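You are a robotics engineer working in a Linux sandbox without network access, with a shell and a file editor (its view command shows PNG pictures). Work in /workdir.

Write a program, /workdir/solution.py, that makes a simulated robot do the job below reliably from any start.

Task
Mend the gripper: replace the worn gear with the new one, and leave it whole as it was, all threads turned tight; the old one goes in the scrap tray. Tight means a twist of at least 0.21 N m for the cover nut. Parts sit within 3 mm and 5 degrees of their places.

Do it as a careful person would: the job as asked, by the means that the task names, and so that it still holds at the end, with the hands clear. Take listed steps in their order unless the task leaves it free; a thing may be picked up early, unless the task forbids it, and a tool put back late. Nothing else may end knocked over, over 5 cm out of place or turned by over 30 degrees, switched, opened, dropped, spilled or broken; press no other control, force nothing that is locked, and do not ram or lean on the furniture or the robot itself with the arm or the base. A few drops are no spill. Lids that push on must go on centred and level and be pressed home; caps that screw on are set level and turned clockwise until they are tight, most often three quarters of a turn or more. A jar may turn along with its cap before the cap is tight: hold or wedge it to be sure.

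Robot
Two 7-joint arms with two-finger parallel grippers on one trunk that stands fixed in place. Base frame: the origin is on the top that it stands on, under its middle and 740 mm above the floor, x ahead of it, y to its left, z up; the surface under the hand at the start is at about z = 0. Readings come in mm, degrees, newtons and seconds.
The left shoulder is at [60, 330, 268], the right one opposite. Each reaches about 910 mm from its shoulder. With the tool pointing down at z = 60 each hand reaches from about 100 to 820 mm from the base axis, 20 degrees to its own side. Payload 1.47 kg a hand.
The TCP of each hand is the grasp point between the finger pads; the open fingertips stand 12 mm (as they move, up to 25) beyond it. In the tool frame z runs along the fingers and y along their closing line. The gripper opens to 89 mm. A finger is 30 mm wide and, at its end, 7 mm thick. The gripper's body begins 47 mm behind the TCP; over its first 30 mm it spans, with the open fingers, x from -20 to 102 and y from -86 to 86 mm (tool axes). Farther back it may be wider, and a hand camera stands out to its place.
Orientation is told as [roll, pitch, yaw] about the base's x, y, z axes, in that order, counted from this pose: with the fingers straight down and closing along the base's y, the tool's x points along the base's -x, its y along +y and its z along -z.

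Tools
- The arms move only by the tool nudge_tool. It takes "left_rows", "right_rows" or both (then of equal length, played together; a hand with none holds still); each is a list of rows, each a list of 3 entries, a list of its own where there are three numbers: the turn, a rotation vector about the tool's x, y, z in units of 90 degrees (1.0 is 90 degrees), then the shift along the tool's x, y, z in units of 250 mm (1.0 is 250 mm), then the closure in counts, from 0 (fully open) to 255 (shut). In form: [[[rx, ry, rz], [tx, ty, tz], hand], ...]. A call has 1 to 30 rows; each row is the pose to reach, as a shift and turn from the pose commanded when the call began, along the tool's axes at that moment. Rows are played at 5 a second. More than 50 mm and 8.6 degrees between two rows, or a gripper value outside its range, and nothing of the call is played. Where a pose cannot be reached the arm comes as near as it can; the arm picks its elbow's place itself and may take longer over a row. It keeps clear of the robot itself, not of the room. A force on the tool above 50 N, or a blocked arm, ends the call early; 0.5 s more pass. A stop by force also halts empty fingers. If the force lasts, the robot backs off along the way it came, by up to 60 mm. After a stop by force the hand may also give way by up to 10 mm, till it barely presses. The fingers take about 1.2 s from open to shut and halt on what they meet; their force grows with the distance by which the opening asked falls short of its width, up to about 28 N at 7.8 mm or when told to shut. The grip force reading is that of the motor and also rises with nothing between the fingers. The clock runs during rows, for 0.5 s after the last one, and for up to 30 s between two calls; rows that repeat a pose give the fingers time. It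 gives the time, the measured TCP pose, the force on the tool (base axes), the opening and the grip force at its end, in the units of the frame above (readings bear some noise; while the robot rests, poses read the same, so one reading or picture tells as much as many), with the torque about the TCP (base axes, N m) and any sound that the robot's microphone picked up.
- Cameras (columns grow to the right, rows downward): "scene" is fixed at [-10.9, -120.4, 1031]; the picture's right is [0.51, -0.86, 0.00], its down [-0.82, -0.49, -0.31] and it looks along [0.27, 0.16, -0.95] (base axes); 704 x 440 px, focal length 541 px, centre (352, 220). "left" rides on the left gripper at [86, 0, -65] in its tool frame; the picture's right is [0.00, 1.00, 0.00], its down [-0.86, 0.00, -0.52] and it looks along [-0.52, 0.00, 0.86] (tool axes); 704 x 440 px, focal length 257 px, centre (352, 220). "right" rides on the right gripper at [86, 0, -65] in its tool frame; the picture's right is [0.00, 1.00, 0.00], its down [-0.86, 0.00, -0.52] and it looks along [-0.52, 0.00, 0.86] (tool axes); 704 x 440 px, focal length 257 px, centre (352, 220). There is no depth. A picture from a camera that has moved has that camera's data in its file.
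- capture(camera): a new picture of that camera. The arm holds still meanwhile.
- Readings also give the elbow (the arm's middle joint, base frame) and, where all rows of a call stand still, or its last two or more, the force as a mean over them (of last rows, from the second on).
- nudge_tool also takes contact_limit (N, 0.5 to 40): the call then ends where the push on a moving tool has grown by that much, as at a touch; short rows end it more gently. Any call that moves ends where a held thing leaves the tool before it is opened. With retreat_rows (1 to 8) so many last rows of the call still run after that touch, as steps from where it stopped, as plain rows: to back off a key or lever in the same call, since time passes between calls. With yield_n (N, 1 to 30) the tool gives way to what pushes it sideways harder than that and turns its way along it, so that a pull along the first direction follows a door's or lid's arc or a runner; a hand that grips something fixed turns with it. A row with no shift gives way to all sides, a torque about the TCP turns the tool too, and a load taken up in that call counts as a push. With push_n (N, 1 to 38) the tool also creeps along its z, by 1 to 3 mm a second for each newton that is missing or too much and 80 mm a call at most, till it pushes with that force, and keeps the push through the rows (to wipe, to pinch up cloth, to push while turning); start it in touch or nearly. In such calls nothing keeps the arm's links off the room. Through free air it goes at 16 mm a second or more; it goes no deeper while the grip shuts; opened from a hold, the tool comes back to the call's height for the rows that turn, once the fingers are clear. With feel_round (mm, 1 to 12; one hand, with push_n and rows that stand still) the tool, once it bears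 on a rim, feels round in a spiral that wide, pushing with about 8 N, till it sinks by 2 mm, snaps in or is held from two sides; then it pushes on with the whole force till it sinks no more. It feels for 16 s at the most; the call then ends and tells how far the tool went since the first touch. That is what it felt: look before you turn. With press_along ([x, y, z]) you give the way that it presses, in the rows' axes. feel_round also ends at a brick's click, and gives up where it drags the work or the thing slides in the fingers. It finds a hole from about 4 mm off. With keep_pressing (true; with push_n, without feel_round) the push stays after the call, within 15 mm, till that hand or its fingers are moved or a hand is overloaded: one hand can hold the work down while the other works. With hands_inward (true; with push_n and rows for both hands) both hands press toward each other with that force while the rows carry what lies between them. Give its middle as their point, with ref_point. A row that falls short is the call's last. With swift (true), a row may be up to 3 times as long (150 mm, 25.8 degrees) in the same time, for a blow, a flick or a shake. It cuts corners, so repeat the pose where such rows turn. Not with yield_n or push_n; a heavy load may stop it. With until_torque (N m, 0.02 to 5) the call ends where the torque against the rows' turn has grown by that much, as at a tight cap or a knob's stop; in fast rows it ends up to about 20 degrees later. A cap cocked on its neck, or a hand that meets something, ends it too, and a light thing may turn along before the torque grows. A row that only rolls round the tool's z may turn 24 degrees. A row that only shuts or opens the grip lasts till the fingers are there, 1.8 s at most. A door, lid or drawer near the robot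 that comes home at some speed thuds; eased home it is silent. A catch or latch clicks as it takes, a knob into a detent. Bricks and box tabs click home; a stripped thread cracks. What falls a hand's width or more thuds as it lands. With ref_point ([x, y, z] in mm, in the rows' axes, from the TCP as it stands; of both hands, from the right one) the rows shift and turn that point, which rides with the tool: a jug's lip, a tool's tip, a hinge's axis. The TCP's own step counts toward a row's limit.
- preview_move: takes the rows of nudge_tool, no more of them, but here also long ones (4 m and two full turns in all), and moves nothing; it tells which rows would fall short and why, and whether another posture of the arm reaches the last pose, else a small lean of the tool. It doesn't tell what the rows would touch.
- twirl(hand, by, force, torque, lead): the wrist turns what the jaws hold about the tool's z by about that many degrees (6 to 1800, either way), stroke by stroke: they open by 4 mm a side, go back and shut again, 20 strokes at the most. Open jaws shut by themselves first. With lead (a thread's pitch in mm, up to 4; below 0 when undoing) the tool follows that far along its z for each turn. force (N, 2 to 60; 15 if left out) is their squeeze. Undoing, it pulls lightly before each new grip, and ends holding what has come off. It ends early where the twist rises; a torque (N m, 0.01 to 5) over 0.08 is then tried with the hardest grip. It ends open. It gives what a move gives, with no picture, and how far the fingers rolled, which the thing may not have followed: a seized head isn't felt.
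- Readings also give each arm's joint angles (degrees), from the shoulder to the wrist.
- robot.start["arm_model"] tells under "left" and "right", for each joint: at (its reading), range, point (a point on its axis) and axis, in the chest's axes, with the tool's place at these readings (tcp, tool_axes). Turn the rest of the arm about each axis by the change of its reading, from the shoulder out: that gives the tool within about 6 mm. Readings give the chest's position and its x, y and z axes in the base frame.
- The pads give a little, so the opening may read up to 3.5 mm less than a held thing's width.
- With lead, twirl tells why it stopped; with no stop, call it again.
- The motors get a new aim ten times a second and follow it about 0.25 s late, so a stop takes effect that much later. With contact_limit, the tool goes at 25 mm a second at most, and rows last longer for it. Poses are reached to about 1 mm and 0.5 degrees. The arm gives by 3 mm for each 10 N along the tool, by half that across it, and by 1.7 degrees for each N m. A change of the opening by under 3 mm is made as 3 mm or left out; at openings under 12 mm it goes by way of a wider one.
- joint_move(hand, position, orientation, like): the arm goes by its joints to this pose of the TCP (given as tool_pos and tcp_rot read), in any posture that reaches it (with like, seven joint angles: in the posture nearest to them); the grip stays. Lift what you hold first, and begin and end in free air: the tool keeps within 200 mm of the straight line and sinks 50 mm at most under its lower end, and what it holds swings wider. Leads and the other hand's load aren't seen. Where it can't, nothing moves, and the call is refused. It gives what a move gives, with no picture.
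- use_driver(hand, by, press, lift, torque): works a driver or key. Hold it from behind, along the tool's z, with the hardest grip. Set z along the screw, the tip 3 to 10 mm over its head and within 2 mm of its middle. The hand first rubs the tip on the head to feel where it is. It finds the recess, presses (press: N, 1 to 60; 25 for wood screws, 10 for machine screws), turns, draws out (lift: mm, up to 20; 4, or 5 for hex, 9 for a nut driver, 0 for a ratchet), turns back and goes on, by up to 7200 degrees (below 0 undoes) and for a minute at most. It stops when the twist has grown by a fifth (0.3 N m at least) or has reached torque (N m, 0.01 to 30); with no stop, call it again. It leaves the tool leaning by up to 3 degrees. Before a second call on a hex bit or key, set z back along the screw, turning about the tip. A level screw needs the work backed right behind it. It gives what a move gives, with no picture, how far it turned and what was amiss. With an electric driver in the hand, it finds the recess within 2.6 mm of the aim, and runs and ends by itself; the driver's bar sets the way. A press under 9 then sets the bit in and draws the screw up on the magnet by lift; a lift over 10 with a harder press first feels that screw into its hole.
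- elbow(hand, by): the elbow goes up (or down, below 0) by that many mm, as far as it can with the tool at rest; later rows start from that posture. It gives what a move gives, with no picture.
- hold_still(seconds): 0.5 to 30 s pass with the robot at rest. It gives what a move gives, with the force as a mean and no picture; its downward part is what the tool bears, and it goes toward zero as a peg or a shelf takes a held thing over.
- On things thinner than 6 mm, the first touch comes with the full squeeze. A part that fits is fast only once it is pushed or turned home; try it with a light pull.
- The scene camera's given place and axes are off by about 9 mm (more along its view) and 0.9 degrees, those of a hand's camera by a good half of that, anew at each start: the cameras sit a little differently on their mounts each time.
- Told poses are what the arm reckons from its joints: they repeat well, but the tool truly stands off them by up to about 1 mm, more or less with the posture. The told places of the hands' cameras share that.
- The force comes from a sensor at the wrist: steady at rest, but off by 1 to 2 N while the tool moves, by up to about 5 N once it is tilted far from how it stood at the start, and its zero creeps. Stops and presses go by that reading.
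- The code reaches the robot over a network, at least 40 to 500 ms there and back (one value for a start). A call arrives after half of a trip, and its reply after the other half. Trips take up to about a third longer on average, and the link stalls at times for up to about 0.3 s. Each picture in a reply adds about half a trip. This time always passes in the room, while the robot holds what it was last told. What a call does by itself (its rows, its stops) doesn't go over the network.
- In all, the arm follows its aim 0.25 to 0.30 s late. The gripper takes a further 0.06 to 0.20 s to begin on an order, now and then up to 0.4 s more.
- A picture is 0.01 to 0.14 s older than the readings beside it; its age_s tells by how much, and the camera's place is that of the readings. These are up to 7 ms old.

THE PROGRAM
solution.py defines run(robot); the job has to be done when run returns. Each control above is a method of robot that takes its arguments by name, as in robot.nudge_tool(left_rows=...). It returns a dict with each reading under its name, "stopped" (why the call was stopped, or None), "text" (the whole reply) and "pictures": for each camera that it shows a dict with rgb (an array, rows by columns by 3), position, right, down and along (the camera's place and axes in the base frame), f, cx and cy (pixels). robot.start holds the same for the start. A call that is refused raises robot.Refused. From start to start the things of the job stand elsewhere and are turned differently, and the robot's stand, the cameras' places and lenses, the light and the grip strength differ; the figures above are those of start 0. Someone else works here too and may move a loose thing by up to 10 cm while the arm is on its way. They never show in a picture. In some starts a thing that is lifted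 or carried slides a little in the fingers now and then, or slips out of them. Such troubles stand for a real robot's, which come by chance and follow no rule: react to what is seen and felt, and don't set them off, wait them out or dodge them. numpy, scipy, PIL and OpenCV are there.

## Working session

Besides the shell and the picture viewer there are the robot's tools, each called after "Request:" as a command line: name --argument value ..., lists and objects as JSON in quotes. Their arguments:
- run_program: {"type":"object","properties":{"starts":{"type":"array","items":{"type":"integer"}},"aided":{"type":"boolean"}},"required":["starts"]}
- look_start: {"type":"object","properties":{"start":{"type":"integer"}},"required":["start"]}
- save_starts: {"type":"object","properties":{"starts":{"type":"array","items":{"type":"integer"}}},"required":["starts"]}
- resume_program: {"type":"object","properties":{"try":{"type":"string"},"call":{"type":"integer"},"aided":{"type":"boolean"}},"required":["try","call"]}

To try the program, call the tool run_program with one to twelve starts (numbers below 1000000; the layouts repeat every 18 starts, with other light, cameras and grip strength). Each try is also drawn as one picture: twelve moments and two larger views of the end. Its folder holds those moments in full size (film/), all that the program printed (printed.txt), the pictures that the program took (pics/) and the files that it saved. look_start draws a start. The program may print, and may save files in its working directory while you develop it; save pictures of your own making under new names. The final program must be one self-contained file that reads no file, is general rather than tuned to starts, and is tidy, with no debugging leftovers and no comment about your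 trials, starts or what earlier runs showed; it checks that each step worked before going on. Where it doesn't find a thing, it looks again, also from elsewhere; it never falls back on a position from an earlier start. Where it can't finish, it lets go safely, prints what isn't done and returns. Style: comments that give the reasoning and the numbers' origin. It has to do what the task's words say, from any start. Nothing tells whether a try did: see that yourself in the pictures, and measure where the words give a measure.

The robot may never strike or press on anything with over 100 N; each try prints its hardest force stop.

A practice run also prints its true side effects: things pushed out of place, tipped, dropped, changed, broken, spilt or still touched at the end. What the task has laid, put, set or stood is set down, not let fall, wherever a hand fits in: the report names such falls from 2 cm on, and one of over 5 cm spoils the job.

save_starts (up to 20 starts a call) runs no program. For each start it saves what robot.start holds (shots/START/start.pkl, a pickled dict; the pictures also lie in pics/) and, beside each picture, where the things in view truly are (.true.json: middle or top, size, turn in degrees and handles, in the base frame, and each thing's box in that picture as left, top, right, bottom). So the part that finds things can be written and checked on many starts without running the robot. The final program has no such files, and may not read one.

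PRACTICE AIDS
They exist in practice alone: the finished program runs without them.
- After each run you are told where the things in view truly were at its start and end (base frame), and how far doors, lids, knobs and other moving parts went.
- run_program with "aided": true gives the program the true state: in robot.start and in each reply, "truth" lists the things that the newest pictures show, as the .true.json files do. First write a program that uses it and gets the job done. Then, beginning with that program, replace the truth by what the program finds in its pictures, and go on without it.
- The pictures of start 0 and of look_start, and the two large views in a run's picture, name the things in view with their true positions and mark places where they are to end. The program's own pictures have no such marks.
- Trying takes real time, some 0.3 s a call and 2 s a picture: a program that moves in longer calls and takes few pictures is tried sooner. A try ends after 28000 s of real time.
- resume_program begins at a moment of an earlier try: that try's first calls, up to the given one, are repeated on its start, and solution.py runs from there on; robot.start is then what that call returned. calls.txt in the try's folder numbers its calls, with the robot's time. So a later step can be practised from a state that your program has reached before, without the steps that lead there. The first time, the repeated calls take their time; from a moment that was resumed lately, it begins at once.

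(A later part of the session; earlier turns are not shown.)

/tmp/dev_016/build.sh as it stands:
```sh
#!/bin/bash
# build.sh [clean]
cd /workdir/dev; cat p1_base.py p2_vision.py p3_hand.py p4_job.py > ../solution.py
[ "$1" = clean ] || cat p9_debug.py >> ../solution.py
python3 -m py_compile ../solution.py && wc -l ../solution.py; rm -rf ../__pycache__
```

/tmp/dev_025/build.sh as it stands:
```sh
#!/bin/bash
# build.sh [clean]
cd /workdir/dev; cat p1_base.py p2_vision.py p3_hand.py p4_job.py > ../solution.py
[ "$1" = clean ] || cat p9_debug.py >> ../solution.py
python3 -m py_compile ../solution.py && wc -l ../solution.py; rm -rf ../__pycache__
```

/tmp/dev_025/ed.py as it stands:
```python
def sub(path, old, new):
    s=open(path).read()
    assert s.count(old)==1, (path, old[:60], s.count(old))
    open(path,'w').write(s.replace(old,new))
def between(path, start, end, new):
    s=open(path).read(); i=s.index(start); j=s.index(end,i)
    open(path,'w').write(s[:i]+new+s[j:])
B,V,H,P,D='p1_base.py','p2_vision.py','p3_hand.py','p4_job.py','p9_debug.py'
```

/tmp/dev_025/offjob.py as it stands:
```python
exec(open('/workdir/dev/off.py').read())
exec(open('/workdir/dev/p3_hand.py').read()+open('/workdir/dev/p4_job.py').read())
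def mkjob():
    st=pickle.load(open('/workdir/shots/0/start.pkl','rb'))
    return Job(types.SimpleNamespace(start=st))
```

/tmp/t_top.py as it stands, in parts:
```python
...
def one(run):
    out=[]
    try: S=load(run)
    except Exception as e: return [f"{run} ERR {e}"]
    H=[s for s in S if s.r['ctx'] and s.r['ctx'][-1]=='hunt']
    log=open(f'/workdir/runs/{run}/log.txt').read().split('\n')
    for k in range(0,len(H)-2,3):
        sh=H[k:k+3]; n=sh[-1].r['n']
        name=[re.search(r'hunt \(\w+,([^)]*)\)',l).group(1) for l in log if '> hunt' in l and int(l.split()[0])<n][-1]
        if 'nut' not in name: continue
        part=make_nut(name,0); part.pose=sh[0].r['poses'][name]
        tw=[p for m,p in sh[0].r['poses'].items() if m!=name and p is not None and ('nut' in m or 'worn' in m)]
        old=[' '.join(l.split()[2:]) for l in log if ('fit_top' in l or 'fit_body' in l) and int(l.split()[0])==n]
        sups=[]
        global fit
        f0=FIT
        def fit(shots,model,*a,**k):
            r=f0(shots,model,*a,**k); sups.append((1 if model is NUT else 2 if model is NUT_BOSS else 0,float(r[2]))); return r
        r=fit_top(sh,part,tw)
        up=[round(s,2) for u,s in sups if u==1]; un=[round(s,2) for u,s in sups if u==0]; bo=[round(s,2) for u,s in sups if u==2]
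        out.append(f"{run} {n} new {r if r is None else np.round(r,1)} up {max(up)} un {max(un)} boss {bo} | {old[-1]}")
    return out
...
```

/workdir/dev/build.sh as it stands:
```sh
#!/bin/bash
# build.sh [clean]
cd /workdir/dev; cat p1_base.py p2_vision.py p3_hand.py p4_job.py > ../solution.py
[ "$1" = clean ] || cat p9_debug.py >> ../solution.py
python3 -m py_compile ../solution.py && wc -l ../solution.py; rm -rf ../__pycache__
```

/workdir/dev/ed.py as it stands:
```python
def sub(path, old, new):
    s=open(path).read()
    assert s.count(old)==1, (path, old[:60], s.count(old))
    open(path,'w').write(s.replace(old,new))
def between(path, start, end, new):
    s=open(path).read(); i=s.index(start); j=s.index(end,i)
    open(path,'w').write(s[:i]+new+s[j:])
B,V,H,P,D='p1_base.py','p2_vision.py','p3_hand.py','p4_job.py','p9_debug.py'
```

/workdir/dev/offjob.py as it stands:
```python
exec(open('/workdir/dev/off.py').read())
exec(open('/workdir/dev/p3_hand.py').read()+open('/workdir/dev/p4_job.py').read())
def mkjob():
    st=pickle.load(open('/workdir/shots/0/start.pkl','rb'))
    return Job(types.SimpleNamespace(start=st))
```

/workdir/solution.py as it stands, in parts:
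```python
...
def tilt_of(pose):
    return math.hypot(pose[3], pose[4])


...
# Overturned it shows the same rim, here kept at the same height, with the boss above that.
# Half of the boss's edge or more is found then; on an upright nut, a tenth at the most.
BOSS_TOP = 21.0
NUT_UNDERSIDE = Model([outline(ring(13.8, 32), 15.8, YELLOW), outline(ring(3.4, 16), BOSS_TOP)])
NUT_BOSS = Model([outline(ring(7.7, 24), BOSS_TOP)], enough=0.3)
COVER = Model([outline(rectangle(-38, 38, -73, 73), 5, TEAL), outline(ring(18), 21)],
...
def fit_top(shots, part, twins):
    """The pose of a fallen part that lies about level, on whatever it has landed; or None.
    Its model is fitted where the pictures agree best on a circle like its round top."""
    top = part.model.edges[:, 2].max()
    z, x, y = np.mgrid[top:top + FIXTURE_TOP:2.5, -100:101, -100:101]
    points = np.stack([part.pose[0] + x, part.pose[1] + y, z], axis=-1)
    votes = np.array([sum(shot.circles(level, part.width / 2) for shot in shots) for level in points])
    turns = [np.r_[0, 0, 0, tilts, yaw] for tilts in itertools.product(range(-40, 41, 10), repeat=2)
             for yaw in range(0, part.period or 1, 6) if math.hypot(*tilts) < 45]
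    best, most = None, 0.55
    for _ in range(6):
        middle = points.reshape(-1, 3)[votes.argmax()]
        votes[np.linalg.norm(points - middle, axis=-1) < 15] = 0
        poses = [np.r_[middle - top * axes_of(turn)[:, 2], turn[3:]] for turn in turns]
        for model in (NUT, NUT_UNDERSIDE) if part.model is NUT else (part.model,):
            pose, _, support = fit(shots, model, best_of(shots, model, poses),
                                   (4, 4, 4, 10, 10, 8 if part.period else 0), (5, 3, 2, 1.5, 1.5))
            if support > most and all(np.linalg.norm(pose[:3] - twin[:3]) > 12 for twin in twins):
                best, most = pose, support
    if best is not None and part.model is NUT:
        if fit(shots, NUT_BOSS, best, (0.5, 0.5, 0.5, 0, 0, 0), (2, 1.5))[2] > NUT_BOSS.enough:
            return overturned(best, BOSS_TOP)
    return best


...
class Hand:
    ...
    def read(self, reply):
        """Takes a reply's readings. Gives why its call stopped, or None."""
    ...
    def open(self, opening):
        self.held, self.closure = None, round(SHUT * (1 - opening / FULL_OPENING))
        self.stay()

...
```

```bash
cd /workdir && sed -i 's/{old\[-1\]}/{old[-1:]}/' /tmp/t_top.py && timeout 570 python3 /tmp/t_top.py 2>&1 | sed 's/  */ /g' > /tmp/top.txt; grep -v "new None" /tmp/top.txt | awk '{$1=substr($1,1,3) substr($1,10)}1' | cut -c1-120; echo; grep "new None" /tmp/top.txt | awk '{printf "%s/%s ",$6,$8}'
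```

```text
0208 192 new [281. 6.1 1.5 2.3 1. 0. ] up 0.92 un 0.76 boss [0.01] | []
02111 47 new [374. -5.6 1.2 2.4 -0. 0. ] up 1.0 un 0.69 boss [0.0] | []
02114 112 new [242.8 39.9 2.3 -3.8 23.2 0. ] up 0.77 un 0.68 boss [0.06] | []
02114 199 new [387.2 77. 41.6 -36.8 -3.4 0. ] up 0.36 un 0.59 boss [0.21] | []
02114 213 new [386.5 76.4 41.5 -40.3 -0.1 0. ] up 0.7 un 0.57 boss [0.12] | []
02114 243 new [383.3 -36.8 15.5 -28.2 175.9 0. ] up 0.49 un 0.88 boss [0.54] | []
02116 112 new [225.1 126.5 12. -4.4 41.1 0. ] up 0.82 un 0.69 boss [0.17] | []
02116 126 new [227.4 125.5 6.2 -9.9 24.7 0. ] up 0.59 un 0.77 boss [0.06] | []
02116 140 new [225.6 126.8 11.4 -5. 40.6 0. ] up 0.84 un 0.75 boss [0.12] | []
02116 154 new [227.8 125.8 6.2 -10.9 24.5 0. ] up 0.53 un 0.72 boss [0.06] | []
02116 258 new [242.2 36.3 5.4 -4.7 39.4 0. ] up 0.91 un 0.8 boss [0.0] | []
02116 287 new [ 310.4 -50.9 16.5 -150.1 96.5 0. ] up 0.89 un 0.92 boss [0.5] | []
0212 113 new [251.4 -52.6 1.6 -28.1 0.5 0. ] up 0.98 un 0.71 boss [0.0] | []
0212 129 new [252. -52.9 2.2 -23.2 -2.6 0. ] up 0.96 un 0.72 boss [0.01] | []
0212 145 new [251. -54.6 4.4 -32.6 -1.3 0. ] up 1.0 un 0.72 boss [0.14] | []
0212 161 new [250. -54.3 3.8 -29.6 -1.5 0. ] up 0.98 un 0.76 boss [0.1] | []
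0212 177 new [274.7 -24.8 0. 4.2 -0.4 0. ] up 0.98 un 0.74 boss [0.0] | []
0212 282 new [ 173.3 1.6 16.1 -108. 141.6 0. ] up 0.85 un 0.99 boss [0.64] | []
0213 93 new [ 267.6 -109.3 16.2 -152.9 -92.4 0. ] up 0.86 un 0.97 boss [0.46] | []
0213 170 new [256.8 87.1 64.8 -28.5 175.8 0. ] up 0.66 un 0.84 boss [0.71] | []
0213 184 new [256.7 86.7 64.3 -37.4 173.7 0. ] up 0.67 un 0.84 boss [0.6] | []
0213 198 new [256.9 86.9 64.7 -58.1 168.8 0. ] up 0.62 un 0.81 boss [0.64] | []
0213 228 new [255.4 50. 50. 1. -1. 0. ] up 0.8 un 0.46 boss [0.0] | []
0219 68 new [375.3 -19.4 -0.2 1.5 1.6 0. ] up 0.99 un 0.76 boss [0.04] | []
0219 117 new [202.2 109.7 5.1 -3.4 -0.3 0. ] up 0.82 un 0.61 boss [0.08] | []
02225 67 new [266. -50.2 1. 1.9 -2.4 0. ] up 0.97 un 0.67 boss [0.04] | []
02225 207 new [333.8 269.1 0.1 -1.2 0.3 0. ] up 0.96 un 0.72 boss [0.12] | []
02228 178 new [ 327.6 -32.1 16.1 -173.7 45.3 0. ] up 0.81 un 0.98 boss [0.69] | []
0230 151 new [ 291.6 2.4 17.3 -157.1 83.5 0. ] up 0.82 un 0.99 boss [0.69] | ['fit_body [292. 2. 0. 0. 0. 0.]']
0230 172 new [ 427.9 -51.2 16.9 -110.7 139.3 0. ] up 0.83 un 1.0 boss [0.6] | ['fit_body [428. -50. 0. 0. 0. 0.]']
0230 193 new [ 430. -70.3 17.6 -137.9 112.3 0. ] up 0.82 un 1.0 boss [0.62] | ['fit_body [430. -70. 0. 0. 0. 0.]']
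02313 131 new [377. -52.6 1.6 4.7 -3.1 0. ] up 0.78 un 0.58 boss [0.0] | ['fit_top [377.02 -52.61 1.61 4.69 -3.06 0. ]']
02313 152 new [393.6 6.8 0.5 -1.4 -0.2 0. ] up 0.73 un 0.55 boss [0.0] | ['fit_top [393.58 6.79 0.5 -1.37 -0.18 0. ]']
02313 309 new [412.4 -83.6 1.1 0.1 0.1 0. ] up 0.72 un 0.61 boss [0.0] | ['fit_top [412.36 -83.63 1.09 0.08 0.11 0. ]']
0233 135 new [111.2 -78.8 0.5 2.1 -2. 0. ] up 0.98 un 0.7 boss [0.11] | ['fit_top [111.16 -78.82 0.46 2.1 -2.03 0. ]']
0233 152 new [171.9 -74.8 0.3 2. -1.5 0. ] up 0.99 un 0.74 boss [0.0] | ['fit_top [171.93 -74.8 0.27 2.04 -1.55 0. ]']
0240 95 new [ 503.2 -234.1 1.6 1.7 -2.5 0. ] up 1.0 un 0.67 boss [0.0] | ['fit_top [ 503.2 -234.11 1.6 1.69 -2.45 0. ]']
0240 116 new [ 498. -200.2 2. 3.4 -1.3 0. ] up 1.0 un 0.71 boss [0.0] | ['fit_top [ 497.98 -200.16 1.95 3.36 -1.28 0. ]'
0240 137 new [463.8 -89.6 2. 2. -1.9 0. ] up 1.0 un 0.64 boss [0.0] | ['fit_top [463.82 -89.56 2.02 2.03 -1.88 0. ]']
0240 158 new [434.4 -66. 1.8 2.1 -1.5 0. ] up 1.0 un 0.71 boss [0.0] | ['fit_top [434.38 -65.98 1.79 2.14 -1.5 0. ]']
0241 64 new [ 455.3 -146.9 16.4 -89.7 -155.1 0. ] up 0.78 un 0.86 boss [0.44] | ['fit_top [ 454.7 -146.38 16. 0. 180. 0.
0241 104 new [ 332.7 -353.7 0.1 -0.3 -0.4 0. ] up 0.97 un 0.71 boss [0.04] | ['fit_top [ 332.72 -353.71 0.09 -0.27 -0.42
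0241 125 new [ 274.3 -280.6 -0.1 -0.7 -2.3 0. ] up 1.0 un 0.72 boss [0.1] | ['fit_top [ 274.35 -280.64 -0.14 -0.67 -2.34
0241 158 new [ 332.8 -370.2 -0.5 -0.9 1. 0. ] up 0.94 un 0.75 boss [0.0] | ['fit_top [ 332.84 -370.2 -0.5 -0.88 0.98 0. 
0241 165 new [ 334.5 -369.9 1. -0.2 -2.8 0. ] up 0.99 un 0.74 boss [0.0] | ['fit_top [ 334.5 -369.91 0.95 -0.18 -2.82 0.
0241 207 new [ 329. -355.8 -0.1 0.7 -0.6 0. ] up 1.0 un 0.74 boss [0.0] | ['fit_top [ 329.05 -355.8 -0.11 0.67 -0.56 0. 
0241 224 new [ 329.8 -344.4 -0. -0.9 -0. 0. ] up 0.99 un 0.69 boss [0.04] | ['fit_top [ 329.84 -344.45 -0. -0.86 -0.05 0
0244 108 new [ 422. -297.4 0.8 2.4 -0.1 0. ] up 1.0 un 0.72 boss [0.0] | ['fit_top [ 422. -297.39 0.83 2.38 -0.1 0. ]']
0244 129 new [ 409.9 -267.4 -2.7 3.5 -8.1 0. ] up 0.56 un 0.57 boss [0.26] | ['fit_top [ 410.36 -266.6 16. 0. 180. 0. ]'
0244 149 new [ 422.6 -278.5 15.2 -41.3 174. 0. ] up 0.81 un 0.97 boss [0.51] | ['fit_top [ 422.55 -278.35 16. 0. 180. 0.
0244 164 new [ 498.7 -299. 15.2 -76.6 -161.9 0. ] up 0.83 un 0.98 boss [0.57] | ['fit_top [ 498.28 -298.49 16. 0. 180. 0
0244 171 new [ 498.3 -299. 15.8 -112.7 139.2 0. ] up 0.84 un 1.0 boss [0.58] | ['fit_top [ 498.57 -298.91 16. 0. 180. 0.
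0244 211 new [ 498.1 -293.5 -0.8 1.4 -0.2 0. ] up 1.0 un 0.74 boss [0.01] | ['fit_top [ 498.13 -293.48 -0.82 1.38 -0.15 
0244 232 new [ 499.1 -300.8 -0.1 1.2 -1.1 0. ] up 1.0 un 0.74 boss [0.01] | ['fit_top [ 499.13 -300.77 -0.06 1.15 -1.06 
0244 286 new [ 415.3 -344.5 1.2 0.7 -4. 0. ] up 1.0 un 0.66 boss [0.0] | ['fit_top [ 415.25 -344.55 1.2 0.66 -3.99 0. ]'
0249 220 new [ 490. -115.6 0.7 2.4 -1.1 0. ] up 0.83 un 0.6 boss [0.0] | ['fit_top [ 490.01 -115.61 0.72 2.39 -1.09 0. ]
02538 78 new [275.4 57.8 60.6 -0.3 0.2 0. ] up 0.84 un 0.63 boss [0.1] | ['fit_top [275.42 57.78 60.58 -0.28 0.17 0. ]']
02633 94 new [300.7 -81.1 -0.7 2.4 1. 0. ] up 0.88 un 0.62 boss [0.0] | ['fit_top [300.68 -81.14 -0.73 2.39 0.98 0. ]']
02642 67 new [ 272. 12.9 16.8 -121.4 129.2 0. ] up 0.82 un 0.99 boss [0.54] | ['fit_top [272.86 13.94 16. 0. 180. 0. ]']
02642 81 new [ 272.2 12.7 16.4 -175. 25.2 0. ] up 0.68 un 0.98 boss [0.6] | ['fit_top [272.16 12.27 16. 0. 180. 0. ]']
02642 95 new [ 272.2 13.3 16.9 -163.9 68.3 0. ] up 0.82 un 0.98 boss [0.61] | ['fit_top [272.59 14. 16. 0. 180. 0. ]']
02642 109 new [ 272.2 13.2 17. -161.4 75.7 0. ] up 0.82 un 0.99 boss [0.58] | ['fit_top [272.43 13.91 16. 0. 180. 0. ]']
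02642 123 new [ 272.3 13.2 17.4 -167. 61.2 0. ] up 0.83 un 0.99 boss [0.6] | ['fit_top [272.73 13.95 16. 0. 180. 0. ]']
02642 137 new [ 272. 13.2 16.9 -169.5 53.8 0. ] up 0.82 un 0.99 boss [0.61] | ['fit_top [272.35 13.85 16. 0. 180. 0. ]']
02643 88 new [332.7 254.8 -0.1 0.9 -0.8 0. ] up 1.0 un 0.74 boss [0.07] | ['fit_top [332.74 254.84 -0.11 0.88 -0.82 0. ]
02644 159 new [289.9 -44.5 0.4 1.8 -1. 0. ] up 1.0 un 0.69 boss [0.22] | ['fit_top [289.91 -44.51 0.37 1.78 -0.98 0. ]']
02644 166 new [289.7 -45.6 -1.2 2. -1.3 0. ] up 0.93 un 0.67 boss [0.0] | ['fit_top [289.67 -45.59 -1.2 2.01 -1.25 0. ]'
02651 67 new [253.7 71.4 0.8 7.4 -0.3 0. ] up 0.71 un 0.53 boss [0.0] | ['fit_top [253.67 71.43 0.83 7.42 -0.31 0. ]']
0270 54 new [400.6 51. 55.1 0.3 -1.3 0. ] up 0.88 un 0.58 boss [0.0] | ['fit_top [400.6 50.98 55.08 0.28 -1.3 0. ]']
0270 67 new [400.8 50.9 54.9 -0.4 -2. 0. ] up 0.84 un 0.53 boss [0.0] | ['fit_top [400.76 50.93 54.89 -0.36 -2.03 0. ]']
0270 117 new [188.7 -81.8 0.8 2.1 -1.7 0. ] up 1.0 un 0.69 boss [0.03] | ['fit_top [188.73 -81.8 0.8 2.14 -1.7 0. ]']
0270 136 new [374.9 -79.7 1.5 1.1 -1.1 0. ] up 0.97 un 0.71 boss [0.26] | ['fit_top [374.92 -79.69 1.46 1.08 -1.15 0. ]'
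0270 143 new [374.8 -79.3 0.9 1.5 -1.1 0. ] up 1.0 un 0.72 boss [0.01] | ['fit_top [374.75 -79.26 0.92 1.52 -1.14 0. ]']
0270 162 new [396.5 -2.4 1.4 0.3 -0.8 0. ] up 0.95 un 0.72 boss [0.07] | ['fit_top [396.49 -2.38 1.36 0.29 -0.82 0. ]']
0271 52 new [ 397.3 -155.6 -0.1 -0.8 7. 0. ] up 0.84 un 0.67 boss [0.15] | ['fit_top [ 397.3 -155.59 -0.08 -0.77 7.02 0.
02713 56 new [231.1 -18. 0.6 0.5 -0.1 0. ] up 0.97 un 0.62 boss [0.22] | ['fit_top [231.12 -18. 0.61 0.55 -0.1 0. ]']
02713 63 new [231. -17.8 0.3 1.7 0.9 0. ] up 0.96 un 0.73 boss [0.01] | ['fit_top [231.04 -17.81 0.35 1.69 0.89 0. ]']
02713 101 new [ 380. -104.6 -0.2 0.9 -0.9 0. ] up 0.78 un 0.67 boss [0.0] | ['fit_top [ 380. -104.61 -0.17 0.92 -0.94 0.
02713 133 new [ 166.9 -108.4 0.6 1.6 -0.2 0. ] up 1.0 un 0.74 boss [0.0] | ['fit_top [ 166.87 -108.43 0.64 1.62 -0.18 0.
02713 158 new [120.1 -39.1 0.3 0. -1.8 0. ] up 0.99 un 0.75 boss [0.0] | ['fit_top [120.13 -39.11 0.26 0. -1.83 0. ]']
02713 176 new [255. 72.6 3.2 13.3 -2. 0. ] up 0.76 un 0.65 boss [0.03] | ['fit_top [255.04 72.65 3.18 13.29 -2.04 0. ]']
02713 205 new [315.7 71. 1.1 6.6 0.4 0. ] up 0.78 un 0.64 boss [0.19] | ['fit_top [315.69 71. 1.1 6.59 0.45 0. ]']
02713 212 new [315.9 70.9 1.3 6.5 -1.9 0. ] up 0.74 un 0.63 boss [0.07] | ['fit_top [315.93 70.91 1.3 6.47 -1.88 0. ]']
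02713 230 new [316.1 70.5 0.6 4.4 -0.7 0. ] up 0.78 un 0.6 boss [0.04] | ['fit_top [316.1 70.46 0.61 4.4 -0.73 0. ]']
02713 248 new [315.9 71.1 0.8 9.3 -0.6 0. ] up 0.81 un 0.63 boss [0.01] | ['fit_top [315.91 71.11 0.84 9.33 -0.56 0. ]']
02715 75 new [424.2 -91.6 0.8 2.6 -0.8 0. ] up 0.74 un 0.62 boss [0.0] | ['fit_top [424.21 -91.57 0.76 2.6 -0.79 0. ]']
02715 108 new [367. -92.7 7.7 -34.5 45. 0. ] up 0.38 un 0.56 boss [0.26] | ['fit_body [384.04 -79.25 13.75 57.85 -68.94 
02715 127 new [425. -90.7 0.5 2.7 -1.3 0. ] up 0.74 un 0.65 boss [0.0] | ['fit_top [425.03 -90.68 0.48 2.7 -1.29 0. ]']
02715 145 new [233.8 60. 1.2 3.6 -2.1 0. ] up 1.0 un 0.65 boss [0.0] | ['fit_top [233.79 60.01 1.2 3.57 -2.1 0. ]']
02715 176 new [ 252.7 64.8 18.8 61.7 -107.6 0. ] up 0.57 un 0.54 boss [0.39] | ['fit_top [237.63 56.11 7.08 -27.87 48.59
02715 236 new [422.2 -89.7 1.1 2.1 1.4 0. ] up 0.73 un 0.62 boss [0.0] | ['fit_top [422.16 -89.7 1.08 2.09 1.44 0. ]']
02715 272 new [ 344.2 7.6 16.6 -130.8 122.2 0. ] up 0.83 un 0.99 boss [0.57] | ['fit_top [344.56 6.32 16. 0. 180. 0. ]']
02715 291 new [ 339. -177.5 75. 2.1 132.6 0. ] up 0.62 un 0.4 boss [0.54] | ['fit_top [ 354.48 -177.77 60.73 -0.76 -47.3
02715 324 new [425.5 -89.5 0.9 3. -1.4 0. ] up 0.74 un 0.62 boss [0.0] | ['fit_top [425.54 -89.5 0.93 3.04 -1.42 0. ]']
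02715 343 new [ 336. 13.2 16.6 -163.9 -70.1 0. ] up 0.82 un 0.94 boss [0.6] | ['fit_top [335.93 13.39 16. 0. 180. 0. ]']
02715 350 new [ 335.7 13.4 17.2 -175.4 -27.9 0. ] up 0.75 un 0.92 boss [0.62] | ['fit_top [335.27 14.3 16. 0. 180. 0. ]'
02715 389 new [425. -89.1 0.9 3.1 -0.7 0. ] up 0.75 un 0.64 boss [0.0] | ['fit_top [425.01 -89.13 0.86 3.1 -0.73 0. ]']
0272 64 new [ 365.5 -113.7 16.3 -169.1 59.9 0. ] up 0.83 un 1.0 boss [0.75] | ['fit_top [ 365.65 -113.84 16. 0. 180. 0. 
0272 102 new [ 426. -271.5 1. 2.4 -3.2 0. ] up 1.0 un 0.69 boss [0.0] | ['fit_top [ 425.98 -271.46 0.98 2.42 -3.15 0. ]'
0272 135 new [ 285.6 -192.9 0.5 2. -1.1 0. ] up 0.99 un 0.67 boss [0.0] | ['fit_top [ 285.6 -192.9 0.54 2.05 -1.08 0. ]'
0272 172 new [ 289.6 -109.7 16.6 -117.1 134.4 0. ] up 0.84 un 1.0 boss [0.65] | ['fit_top [ 290.28 -109.32 16. 0. 180. 0
0272 210 new [ 422.7 -270.3 1.2 2.1 -3. 0. ] up 1.0 un 0.69 boss [0.0] | ['fit_top [ 422.65 -270.25 1.17 2.13 -2.96 0. ]
0272 228 new [ 276.6 0. 16.6 -127.4 123.6 0. ] up 0.82 un 0.98 boss [0.6] | ['fit_top [277.16 0.64 16. 0. 180. 0. ]']
0272 247 new [ 419.9 -256. 16.6 -84.7 156.6 0. ] up 0.85 un 1.0 boss [0.62] | ['fit_top [ 420.42 -254.95 16. 0. 180. 0. 
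0272 285 new [ 421.8 -267.9 1.1 3. -1.3 0. ] up 1.0 un 0.7 boss [0.0] | ['fit_top [ 421.82 -267.94 1.15 2.99 -1.29 0. ]'
0272 330 new [ 422.2 -268.5 1. 2.8 -2.6 0. ] up 0.99 un 0.67 boss [0.0] | ['fit_top [ 422.23 -268.52 0.97 2.78 -2.58 0. 
0272 370 new [ 422. -268. 0.5 2.6 -2.7 0. ] up 1.0 un 0.7 boss [0.0] | ['fit_top [ 421.98 -268. 0.55 2.56 -2.65 0. ]']
0276 83 new [ 422.9 -275.8 0.9 2.9 0.8 0. ] up 1.0 un 0.72 boss [0.0] | ['fit_top [ 422.86 -275.76 0.89 2.88 0.78 0. ]']
0276 102 new [264.9 19.7 -0.2 -1.4 4. 0. ] up 0.64 un 0.57 boss [0.08] | ['fit_top [264.9 19.65 -0.19 -1.4 3.97 0. ]']
0276 120 new [265.7 22.3 1.3 11.4 0.7 0. ] up 0.78 un 0.65 boss [0.07] | ['fit_top [265.71 22.32 1.29 11.38 0.74 0. ]']
0276 156 new [134.3 -17.3 0.3 0.2 -0.8 0. ] up 0.98 un 0.69 boss [0.04] | ['fit_top [134.35 -17.35 0.26 0.17 -0.76 0. ]'
0276 174 new [268.4 -72.1 0.2 -0.3 -0.6 0. ] up 0.91 un 0.69 boss [0.25] | ['fit_top [268.43 -72.15 0.19 -0.31 -0.58 0. 
0276 181 new [268.6 -71. 1.3 3.8 -2. 0. ] up 0.94 un 0.67 boss [0.01] | ['fit_top [268.59 -71.04 1.32 3.77 -2.01 0. ]']
0276 199 new [269.5 -18.5 1.2 0.6 0.9 0. ] up 0.93 un 0.74 boss [0.08] | ['fit_top [269.54 -18.49 1.22 0.6 0.89 0. ]']
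0276 217 new [296.8 -64.1 -0.1 -0.5 -0.8 0. ] up 0.94 un 0.75 boss [0.25] | ['fit_top [296.77 -64.15 -0.1 -0.49 -0.76 0.
0276 224 new [296.2 -63.6 -0.2 1. -0.7 0. ] up 1.0 un 0.72 boss [0.1] | ['fit_top [296.17 -63.64 -0.22 0.97 -0.68 0. ]']
0280 54 new [401.8 51.3 55.6 0.7 -2.1 0. ] up 0.86 un 0.56 boss [0.0] | ['fit_top [401.79 51.25 55.61 0.66 -2.13 0. ]']
0280 67 new [401.7 51.4 55.1 0.5 -2.5 0. ] up 0.8 un 0.54 boss [0.01] | ['fit_top [401.66 51.38 55.13 0.52 -2.47 0. ]']
0280 96 new [359.3 -4.2 1. 1.2 -1.9 0. ] up 0.97 un 0.69 boss [0.0] | ['fit_top [359.34 -4.15 1. 1.15 -1.88 0. ]']
0280 140 new [194. -83.7 0.3 2.1 -1.6 0. ] up 1.0 un 0.72 boss [0.0] | ['fit_top [193.96 -83.66 0.3 2.07 -1.6 0. ]']
0280 158 new [ 415.7 0.1 16.7 -170.3 54.7 0. ] up 0.83 un 0.93 boss [0.62] | ['fit_top [415.8 0.28 16. 0. 180. 0. ]']
0280 177 new [ 510.8 -137.4 17. -112.6 138. 0. ] up 0.83 un 1.0 boss [0.68] | ['fit_top [ 511.34 -136.89 16. 0. 180. 0. 
0280 215 new [ 519.1 -154.2 2.3 2.5 -2. 0. ] up 1.0 un 0.61 boss [0.0] | ['fit_top [ 519.07 -154.2 2.29 2.47 -1.99 0. ]'
0281 40 new [ 412.9 -165.2 -0.2 1.1 5.4 0. ] up 0.95 un 0.81 boss [0.24] | ['fit_top [ 412.85 -165.2 -0.16 1.13 5.42 0. 
0281 58 new [ 392.1 -151.1 0.9 1. 6.2 0. ] up 0.8 un 0.64 boss [0.18] | ['fit_top [ 392.07 -151.14 0.92 1. 6.17 0. ]']
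0281 76 new [ 391.8 -151.6 0.3 0.4 7.1 0. ] up 0.81 un 0.71 boss [0.15] | ['fit_top [ 391.75 -151.58 0.3 0.36 7.05 0. ]'
02952 81 new [274.6 259.1 -0.1 0.4 -2.4 0. ] up 0.93 un 0.68 boss [0.04] | ['fit_top [274.61 259.12 -0.05 0.37 -2.42 0. 
02952 167 new [431.5 -60.6 0.3 1.6 -0.3 0. ] up 0.97 un 0.69 boss [0.12] | ['fit_top [431.53 -60.62 0.25 1.63 -0.32 0. ]
02952 174 new [431.8 -60.8 -0.3 0.4 -1.4 0. ] up 0.96 un 0.75 boss [0.04] | ['fit_top [431.76 -60.75 -0.33 0.41 -1.35 0.
03366 215 new [375.4 58. 60.1 -0.2 -0.4 0. ] up 0.86 un 0.69 boss [0.04] | ['fit_top [375.37 57.99 60.08 -0.23 -0.43 0. 
03366 229 new [375.2 57.7 59.6 -0.5 0. 0. ] up 0.82 un 0.64 boss [0.07] | ['fit_top [375.19 57.68 59.64 -0.45 0.03 0. ]'
03369 183 new [196.1 38.7 0.9 2.7 -0.6 0. ] up 0.97 un 0.72 boss [0.07] | ['fit_top [196.09 38.72 0.87 2.67 -0.6 0. ]']
03677 68 new [274.2 -10.3 0.8 1.7 2.5 0. ] up 0.99 un 0.72 boss [0.04] | ['fit_top [274.2 -10.34 0.8 1.74 2.53 0. ]']
03685 85 new [ 257.9 214.1 71.2 138.5 -112.8 0. ] up 0.52 un 0.7 boss [0.44] | ['fit_body [586.34 40.18 13.75 -15.63 -88

0.97/0.69 0.38/0.33 0.31/0.35 0.23/0.2 0.24/0.17 0.51/0.46 0.47/0.51 0.52/0.44 0.53/0.42 0.47/0.42 0.46/0.54 0.51/0.44 0.48/0.43 0.28/0.32 0.31/0.31 0.2/0.2 0.12/0.19 0.34/0.46 0.41/0.52 0.45/0.47 0.41/0.42 0.41/0.33 0.1/0.12 0.11/0.16 0.39/0.44 0.21/0.15 0.19/0.17 0.38/0.36 0.38/0.38 0.43/0.47 0.39/0.36 0.41/0.42 0.46/0.38 0.44/0.37 0.43/0.4 0.23/0.18 0.12/0.16 0.46/0.4 0.85/0.67 0.46/0.33 0.47/0.42 0.45/0.4 0.26/0.24 0.25/0.3 0.28/0.33 0.28/0.31 0.28/0.26 0.28/0.27 0.28/0.33 0.3/0.24 1.0/0.7 0.45/0.51 0.23/0.3 0.27/0.24 0.21/0.31 0.18/0.22 0.31/0.33 0.42/0.44 0.23/0.27 0.29/0.25 0.21/0.18 0.42/0.44 0.25/0.25 0.35/0.3 0.53/0.44 0.51/0.47 0.49/0.47 0.48/0.52 0.53/0.43 0.46/0.5 0.52/0.46 0.23/0.23 0.39/0.42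 0.29/0.27 0.3/0.25 0.27/0.27 0.46/0.38 0.39/0.42 0.3/0.26 0.49/0.55 0.48/0.42 0.31/0.36 0.45/0.44 0.22/0.27 0.24/0.22 0.52/0.49 0.42/0.34 0.29/0.31 0.33/0.31 0.41/0.33 0.37/0.27 
```

```bash
cd /workdir/dev && python3 - <<'E'
exec(open('ed.py').read())
sub(V,'''# Half of the boss's edge or more is found then; on an upright nut, a tenth at the most.''','''# About half of the boss's edge is found then; on an upright nut, a quarter at the most.''')
sub(V,'''BOSS_TOP)], enough=0.3)''','''BOSS_TOP)], enough=0.35)''')
sub(V,'''            if support > most and all(np.linalg.norm(pose[:3] - twin[:3]) > 12 for twin in twins):''','''            if support > most and tilt_of(pose) < 45 and all(math.dist(pose[:3], twin[:3]) > 12 for twin in twins):''')
E
cd /workdir && dev/build.sh && awk 'length>120' solution.py | head -3 | cut -c1-80; sed -n '/^def fit_top/,/^def fit_body/p' solution.py
```

```text
1481 ../solution.py
            extra = " | ".join(l for l in r["text"].split("\n") if not l.startsw
            _log(f". {name[:5]} {side[0]} {len(k.get(side + '_rows', []))}r {opt
                 "g", r[side + "_grip_force"], "F", r[side + "_contact_force"], 
def fit_top(shots, part, twins):
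    """The pose of a fallen part that lies about level, on whatever it has landed; or None.
    Its model is fitted where the pictures agree best on a circle like its round top."""
    top = part.model.edges[:, 2].max()
    z, x, y = np.mgrid[top:top + FIXTURE_TOP:2.5, -100:101, -100:101]
    points = np.stack([part.pose[0] + x, part.pose[1] + y, z], axis=-1)
    votes = np.array([sum(shot.circles(level, part.width / 2) for shot in shots) for level in points])
    turns = [np.r_[0, 0, 0, tilts, yaw] for tilts in itertools.product(range(-40, 41, 10), repeat=2)
             for yaw in range(0, part.period or 1, 6) if math.hypot(*tilts) < 45]
    best, most = None, 0.55
    for _ in range(6):
        middle = points.reshape(-1, 3)[votes.argmax()]
        votes[np.linalg.norm(points - middle, axis=-1) < 15] = 0
        poses = [np.r_[middle - top * axes_of(turn)[:, 2], turn[3:]] for turn in turns]
        for model in (NUT, NUT_UNDERSIDE) if part.model is NUT else (part.model,):
            pose, _, support = fit(shots, model, best_of(shots, model, poses),
                                   (4, 4, 4, 10, 10, 8 if part.period else 0), (5, 3, 2, 1.5, 1.5))
            if support > most and tilt_of(pose) < 45 and all(math.dist(pose[:3], twin[:3]) > 12 for twin in twins):
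                best, most = pose, support
    if best is not None and part.model is NUT:
        if fit(shots, NUT_BOSS, best, (0.5, 0.5, 0.5, 0, 0, 0), (2, 1.5))[2] > NUT_BOSS.enough:
            return overturned(best, BOSS_TOP)
    return best


def fit_body(shots, part, allowed):
```

Request:
run_program --starts '[85,88,89,90,91,92,93,94,95,96,97,98]'

```text
start 85: the program ran to its end; ended at 1154 s after 222 calls; force stops 0; side effects: none; picture: runs/037_start85/film.png
truly, at the start (base frame, mm): short jaw middle [166.0, 153.0, 46.0], turned -90.0 degrees; long jaw middle [186.0, 187.0, 46.0], turned -90.0 degrees; new gear middle [218.0, 417.0, 11.0], turned 174.0 degrees; gripper cover middle [225.0, 170.0, 60.0], turned -90.0 degrees; cover nut middle [225.0, 232.0, 63.0], turned -90.0 degrees; cover nut middle [225.0, 108.0, 63.0], turned -90.0 degrees; grip scrap top [185.0, -210.0, 4.0], turned -90.0 degrees; gripper leaflet middle [440.0, 273.0, 133.0], turned -81.0 degrees
truly, at the end (base frame, mm): short jaw middle [166.0, 153.0, 46.0], turned -90.0 degrees; long jaw middle [187.0, 187.0, 46.0], turned -90.0 degrees; new gear middle [225.0, 170.0, 50.0], turned 89.0 degrees; gripper cover middle [225.0, 170.0, 60.0], turned -90.0 degrees; cover nut middle [225.0, 232.0, 62.0], turned -134.0 degrees; cover nut middle [225.0, 108.0, 62.0], turned -2.0 degrees; worn gear middle [189.0, -212.0, 15.0], turned -120.0 degrees; grip scrap top [185.0, -210.0, 4.0], turned -90.0 degrees; gripper leaflet middle [440.0, 273.0, 133.0], turned -81.0 degrees
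calls 222 t 1153.7

start 88: the program ran to its end; ended at 1130 s after 216 calls; force stops 0; side effects: none; picture: runs/037_start88/film.png
truly, at the start (base frame, mm): short jaw middle [316.0, 102.0, 46.0], turned -90.0 degrees; long jaw middle [337.0, 137.0, 46.0], turned -90.0 degrees; new gear middle [446.0, 615.0, 11.0], turned -159.0 degrees; gripper cover middle [375.0, 120.0, 60.0], turned -90.0 degrees; cover nut middle [375.0, 182.0, 63.0], turned -90.0 degrees; cover nut middle [375.0, 58.0, 63.0], turned -90.0 degrees; grip scrap top [335.0, -260.0, 4.0], turned -90.0 degrees; gripper leaflet middle [609.0, 77.0, 133.0], turned -102.0 degrees; scrap tray middle [335.0, -260.0, 15.0], turned -90.0 degrees
truly, at the end (base frame, mm): short jaw middle [316.0, 102.0, 46.0], turned -90.0 degrees; long jaw middle [337.0, 137.0, 46.0], turned -90.0 degrees; new gear middle [375.0, 119.0, 50.0], turned -120.0 degrees; gripper cover middle [375.0, 120.0, 60.0], turned -90.0 degrees; cover nut middle [375.0, 182.0, 62.0], turned 154.0 degrees; cover nut middle [375.0, 58.0, 62.0], turned -31.0 degrees; worn gear middle [335.0, -260.0, 15.0], turned -130.0 degrees; grip scrap top [335.0, -260.0, 4.0], turned -90.0 degrees; gripper leaflet middle [609.0, 77.0, 133.0], turned -102.0 degrees
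calls 216 t 1130.3

start 89: the program ran to its end; ended at 1083 s after 204 calls; force stops 0; side effects: none; picture: runs/037_start89/film.png
truly, at the start (base frame, mm): short jaw middle [216.0, 103.0, 46.0], turned -90.0 degrees; long jaw middle [236.0, 137.0, 46.0], turned -90.0 degrees; new gear middle [208.0, 364.0, 11.0], turned -133.0 degrees; gripper cover middle [275.0, 120.0, 60.0], turned -90.0 degrees; cover nut middle [275.0, 182.0, 63.0], turned -90.0 degrees; cover nut middle [275.0, 58.0, 63.0], turned -90.0 degrees; grip scrap top [235.0, -260.0, 4.0], turned -90.0 degrees; gripper leaflet middle [544.0, -6.0, 133.0], turned -89.0 degrees
truly, at the end (base frame, mm): short jaw middle [216.0, 102.0, 46.0], turned -90.0 degrees; long jaw middle [237.0, 137.0, 46.0], turned -90.0 degrees; new gear middle [275.0, 120.0, 50.0], turned 180.0 degrees; gripper cover middle [275.0, 120.0, 60.0], turned -90.0 degrees; cover nut middle [275.0, 182.0, 62.0], turned 0.0 degrees; cover nut middle [275.0, 58.0, 62.0], turned -48.0 degrees; worn gear middle [237.0, -260.0, 15.0], turned -131.0 degrees; grip scrap top [236.0, -260.0, 4.0], turned -90.0 degrees; gripper leaflet middle [544.0, -6.0, 133.0], turned -89.0 degrees
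calls 204 t 1082.6

start 90: the program ran to its end; ended at 1107 s after 205 calls; force stops 0; side effects: none; picture: runs/037_start90/film.png
truly, at the start (base frame, mm): short jaw middle [316.0, 102.0, 46.0], turned -90.0 degrees; long jaw middle [337.0, 137.0, 46.0], turned -90.0 degrees; new gear middle [202.0, 304.0, 11.0], turned -178.0 degrees; gripper cover middle [375.0, 120.0, 60.0], turned -90.0 degrees; cover nut middle [375.0, 182.0, 63.0], turned -90.0 degrees; cover nut middle [375.0, 58.0, 63.0], turned -90.0 degrees; grip scrap top [335.0, -260.0, 4.0], turned -90.0 degrees; gripper leaflet middle [608.0, 202.0, 133.0], turned -84.0 degrees; scrap tray middle [335.0, -260.0, 15.0], turned -90.0 degrees
truly, at the end (base frame, mm): short jaw middle [316.0, 102.0, 46.0], turned -90.0 degrees; long jaw middle [337.0, 137.0, 46.0], turned -90.0 degrees; new gear middle [375.0, 120.0, 50.0], turned 149.0 degrees; gripper cover middle [375.0, 120.0, 60.0], turned -90.0 degrees; cover nut middle [375.0, 182.0, 62.0], turned 111.0 degrees; cover nut middle [375.0, 58.0, 62.0], turned -29.0 degrees; gripper leaflet middle [608.0, 202.0, 133.0], turned -84.0 degrees
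calls 205 t 1106.7

start 91: the program ran to its end; ended at 1099 s after 204 calls; force stops 0; side effects: none; picture: runs/037_start91/film.png
truly, at the start (base frame, mm): short jaw middle [292.0, -128.0, 46.0], turned -45.0 degrees; long jaw middle [282.0, -89.0, 46.0], turned -45.0 degrees; new gear middle [153.0, 227.0, 11.0], turned 8.0 degrees; gripper cover middle [322.0, -74.0, 60.0], turned -45.0 degrees; cover nut middle [278.0, -30.0, 63.0], turned -45.0 degrees; cover nut middle [366.0, -118.0, 63.0], turned -45.0 degrees; grip scrap top [562.0, -371.0, 4.0], turned -45.0 degrees; gripper leaflet middle [566.0, 13.0, 133.0], turned -58.0 degrees; scrap tray middle [562.0, -371.0, 15.0], turned -45.0 degrees
truly, at the end (base frame, mm): short jaw middle [293.0, -128.0, 46.0], turned -45.0 degrees; long jaw middle [282.0, -89.0, 46.0], turned -45.0 degrees; new gear middle [322.0, -74.0, 50.0], turned -75.0 degrees; gripper cover middle [322.0, -74.0, 60.0], turned -45.0 degrees; cover nut middle [278.0, -30.0, 62.0], turned 84.0 degrees; cover nut middle [366.0, -118.0, 62.0], turned 161.0 degrees; worn gear middle [562.0, -372.0, 15.0], turned -94.0 degrees; grip scrap top [562.0, -371.0, 4.0], turned -45.0 degrees; gripper leaflet middle [566.0, 13.0, 133.0], turned -58.0 degrees
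calls 204 t 1098.5

start 92: the program ran to its end; ended at 1210 s after 256 calls; force stops 0; side effects: none; picture: runs/037_start92/film.png
truly, at the start (base frame, mm): short jaw middle [216.0, 103.0, 46.0], turned -90.0 degrees; long jaw middle [236.0, 137.0, 46.0], turned -90.0 degrees; new gear middle [284.0, 369.0, 11.0], turned 107.0 degrees; gripper cover middle [275.0, 120.0, 60.0], turned -90.0 degrees; cover nut middle [275.0, 182.0, 63.0], turned -90.0 degrees; cover nut middle [275.0, 58.0, 63.0], turned -90.0 degrees; grip scrap top [235.0, -260.0, 4.0], turned -90.0 degrees; gripper leaflet middle [512.0, 87.0, 133.0], turned -88.0 degrees
truly, at the end (base frame, mm): short jaw middle [216.0, 103.0, 46.0], turned -90.0 degrees; long jaw middle [237.0, 137.0, 46.0], turned -90.0 degrees; new gear middle [275.0, 120.0, 50.0], turned 60.0 degrees; gripper cover middle [275.0, 120.0, 60.0], turned -90.0 degrees; cover nut middle [275.0, 182.0, 62.0], turned 27.0 degrees; cover nut middle [275.0, 58.0, 62.0], turned -27.0 degrees; worn gear middle [237.0, -259.0, 15.0], turned -131.0 degrees; grip scrap top [235.0, -260.0, 4.0], turned -90.0 degrees; gripper leaflet middle [512.0, 87.0, 133.0], turned -88.0 degrees
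calls 256 t 1210.1

start 93: the program ran to its end; ended at 1212 s after 216 calls; force stops 0; side effects: none; picture: runs/037_start93/film.png
truly, at the start (base frame, mm): short jaw middle [216.0, 102.0, 46.0], turned -90.0 degrees; long jaw middle [237.0, 137.0, 46.0], turned -90.0 degrees; new gear middle [361.0, 267.0, 11.0], turned -174.0 degrees; gripper cover middle [275.0, 120.0, 60.0], turned -90.0 degrees; cover nut middle [275.0, 182.0, 63.0], turned -90.0 degrees; cover nut middle [275.0, 58.0, 63.0], turned -90.0 degrees; grip scrap top [235.0, -260.0, 4.0], turned -90.0 degrees; gripper leaflet middle [558.0, 19.0, 133.0], turned -88.0 degrees
truly, at the end (base frame, mm): short jaw middle [216.0, 102.0, 46.0], turned -90.0 degrees; long jaw middle [237.0, 137.0, 46.0], turned -90.0 degrees; new gear middle [275.0, 120.0, 50.0], turned -121.0 degrees; gripper cover middle [275.0, 120.0, 60.0], turned -90.0 degrees; cover nut middle [275.0, 182.0, 62.0], turned 123.0 degrees; cover nut middle [275.0, 58.0, 62.0], turned -49.0 degrees; worn gear middle [238.0, -259.0, 15.0], turned -130.0 degrees; grip scrap top [235.0, -260.0, 4.0], turned -90.0 degrees; gripper leaflet middle [558.0, 19.0, 133.0], turned -88.0 degrees
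calls 216 t 1212.0

start 94: the program ran to its end; ended at 1229 s after 262 calls; force stops 0; side effects: none; picture: runs/037_start94/film.png
truly, at the start (base frame, mm): short jaw middle [216.0, 102.0, 46.0], turned -90.0 degrees; long jaw middle [237.0, 137.0, 46.0], turned -90.0 degrees; new gear middle [322.0, 532.0, 11.0], turned -122.0 degrees; gripper cover middle [275.0, 120.0, 60.0], turned -90.0 degrees; cover nut middle [275.0, 182.0, 63.0], turned -90.0 degrees; cover nut middle [275.0, 58.0, 63.0], turned -90.0 degrees; grip scrap top [235.0, -260.0, 4.0], turned -90.0 degrees; gripper leaflet middle [527.0, 45.0, 133.0], turned -92.0 degrees
truly, at the end (base frame, mm): short jaw middle [216.0, 102.0, 46.0], turned -90.0 degrees; long jaw middle [237.0, 137.0, 46.0], turned -90.0 degrees; new gear middle [275.0, 120.0, 50.0], turned -31.0 degrees; gripper cover middle [275.0, 119.0, 60.0], turned -90.0 degrees; cover nut middle [275.0, 182.0, 62.0], turned 101.0 degrees; cover nut middle [275.0, 58.0, 62.0], turned -45.0 degrees; worn gear middle [237.0, -260.0, 15.0], turned -130.0 degrees; grip scrap top [235.0, -260.0, 4.0], turned -90.0 degrees; gripper leaflet middle [527.0, 45.0, 133.0], turned -92.0 degrees
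calls 262 t 1229.2

start 95: the program ran to its end; ended at 1140 s after 221 calls; force stops 0; side effects: none; picture: runs/037_start95/film.png
truly, at the start (base frame, mm): short jaw middle [216.0, 102.0, 46.0], turned -90.0 degrees; long jaw middle [237.0, 137.0, 46.0], turned -90.0 degrees; new gear middle [333.0, 354.0, 11.0], turned 125.0 degrees; gripper cover middle [275.0, 120.0, 60.0], turned -90.0 degrees; cover nut middle [275.0, 182.0, 63.0], turned -90.0 degrees; cover nut middle [275.0, 58.0, 63.0], turned -90.0 degrees; gripper leaflet middle [551.0, 0.0, 133.0], turned -93.0 degrees
truly, at the end (base frame, mm): short jaw middle [216.0, 103.0, 46.0], turned -90.0 degrees; long jaw middle [237.0, 137.0, 46.0], turned -90.0 degrees; new gear middle [275.0, 120.0, 50.0], turned 176.0 degrees; gripper cover middle [275.0, 119.0, 60.0], turned -90.0 degrees; cover nut middle [275.0, 182.0, 62.0], turned 158.0 degrees; cover nut middle [275.0, 58.0, 62.0], turned -37.0 degrees; worn gear middle [237.0, -260.0, 15.0], turned -131.0 degrees; grip scrap top [235.0, -260.0, 4.0], turned -90.0 degrees; gripper leaflet middle [551.0, 0.0, 133.0], turned -93.0 degrees
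calls 221 t 1139.8

start 96: the program ran to its end; ended at 1155 s after 230 calls; force stops 0; side effects: none; picture: runs/037_start96/film.png
truly, at the start (base frame, mm): short jaw middle [216.0, 102.0, 46.0], turned -90.0 degrees; long jaw middle [237.0, 137.0, 46.0], turned -90.0 degrees; new gear middle [265.0, 478.0, 11.0], turned -93.0 degrees; gripper cover middle [275.0, 120.0, 60.0], turned -90.0 degrees; cover nut middle [275.0, 182.0, 63.0], turned -90.0 degrees; cover nut middle [275.0, 58.0, 63.0], turned -90.0 degrees; grip scrap top [235.0, -260.0, 4.0], turned -90.0 degrees; gripper leaflet middle [513.0, 62.0, 133.0], turned -81.0 degrees; scrap tray middle [235.0, -260.0, 15.0], turned -90.0 degrees
truly, at the end (base frame, mm): short jaw middle [216.0, 102.0, 46.0], turned -90.0 degrees; long jaw middle [237.0, 137.0, 46.0], turned -90.0 degrees; new gear middle [275.0, 120.0, 50.0], turned -61.0 degrees; gripper cover middle [275.0, 120.0, 60.0], turned -90.0 degrees; cover nut middle [275.0, 182.0, 62.0], turned 122.0 degrees; cover nut middle [275.0, 58.0, 62.0], turned -171.0 degrees; worn gear middle [239.0, -258.0, 15.0], turned -131.0 degrees; grip scrap top [236.0, -260.0, 4.0], turned -90.0 degrees; gripper leaflet middle [513.0, 62.0, 133.0], turned -81.0 degrees
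calls 230 t 1155.0

start 97: the program ran to its end; ended at 1171 s after 230 calls; force stops 0; side effects: none; picture: runs/037_start97/film.png
truly, at the start (base frame, mm): short jaw middle [216.0, 102.0, 46.0], turned -90.0 degrees; long jaw middle [237.0, 137.0, 46.0], turned -90.0 degrees; gripper cover middle [275.0, 120.0, 60.0], turned -90.0 degrees; cover nut middle [275.0, 182.0, 63.0], turned -90.0 degrees; cover nut middle [275.0, 58.0, 63.0], turned -90.0 degrees; grip scrap top [235.0, -260.0, 4.0], turned -90.0 degrees; gripper leaflet middle [512.0, -12.0, 133.0], turned -101.0 degrees
truly, at the end (base frame, mm): short jaw middle [216.0, 102.0, 46.0], turned -90.0 degrees; long jaw middle [237.0, 137.0, 46.0], turned -90.0 degrees; new gear middle [275.0, 120.0, 50.0], turned 150.0 degrees; gripper cover middle [275.0, 120.0, 60.0], turned -90.0 degrees; cover nut middle [275.0, 182.0, 62.0], turned -26.0 degrees; cover nut middle [275.0, 58.0, 62.0], turned -50.0 degrees; worn gear middle [237.0, -259.0, 15.0], turned -131.0 degrees; grip scrap top [235.0, -260.0, 4.0], turned -90.0 degrees; gripper leaflet middle [512.0, -12.0, 133.0], turned -101.0 degrees
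calls 230 t 1170.7

start 98: the program ran to its end; ended at 1078 s after 203 calls; force stops 0; side effects: none; picture: runs/037_start98/film.png
truly, at the start (base frame, mm): short jaw middle [216.0, 102.0, 46.0], turned -90.0 degrees; long jaw middle [237.0, 137.0, 46.0], turned -90.0 degrees; new gear middle [272.0, 245.0, 11.0], turned -80.0 degrees; gripper cover middle [275.0, 120.0, 60.0], turned -90.0 degrees; cover nut middle [275.0, 182.0, 63.0], turned -90.0 degrees; cover nut middle [275.0, 58.0, 63.0], turned -90.0 degrees; grip scrap top [235.0, -260.0, 4.0], turned -90.0 degrees; gripper leaflet middle [510.0, 209.0, 133.0], turned -76.0 degrees; scrap tray middle [235.0, -260.0, 15.0], turned -90.0 degrees
truly, at the end (base frame, mm): short jaw middle [216.0, 102.0, 46.0], turned -90.0 degrees; long jaw middle [237.0, 137.0, 46.0], turned -90.0 degrees; new gear middle [275.0, 119.0, 50.0], turned 150.0 degrees; gripper cover middle [275.0, 120.0, 60.0], turned -90.0 degrees; cover nut middle [275.0, 182.0, 62.0], turned 13.0 degrees; cover nut middle [275.0, 58.0, 62.0], turned -173.0 degrees; worn gear middle [238.0, -260.0, 15.0], turned -131.0 degrees; grip scrap top [235.0, -260.0, 4.0], turned -90.0 degrees; gripper leaflet middle [510.0, 209.0, 133.0], turned -76.0 degrees
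calls 203 t 1078.3
```

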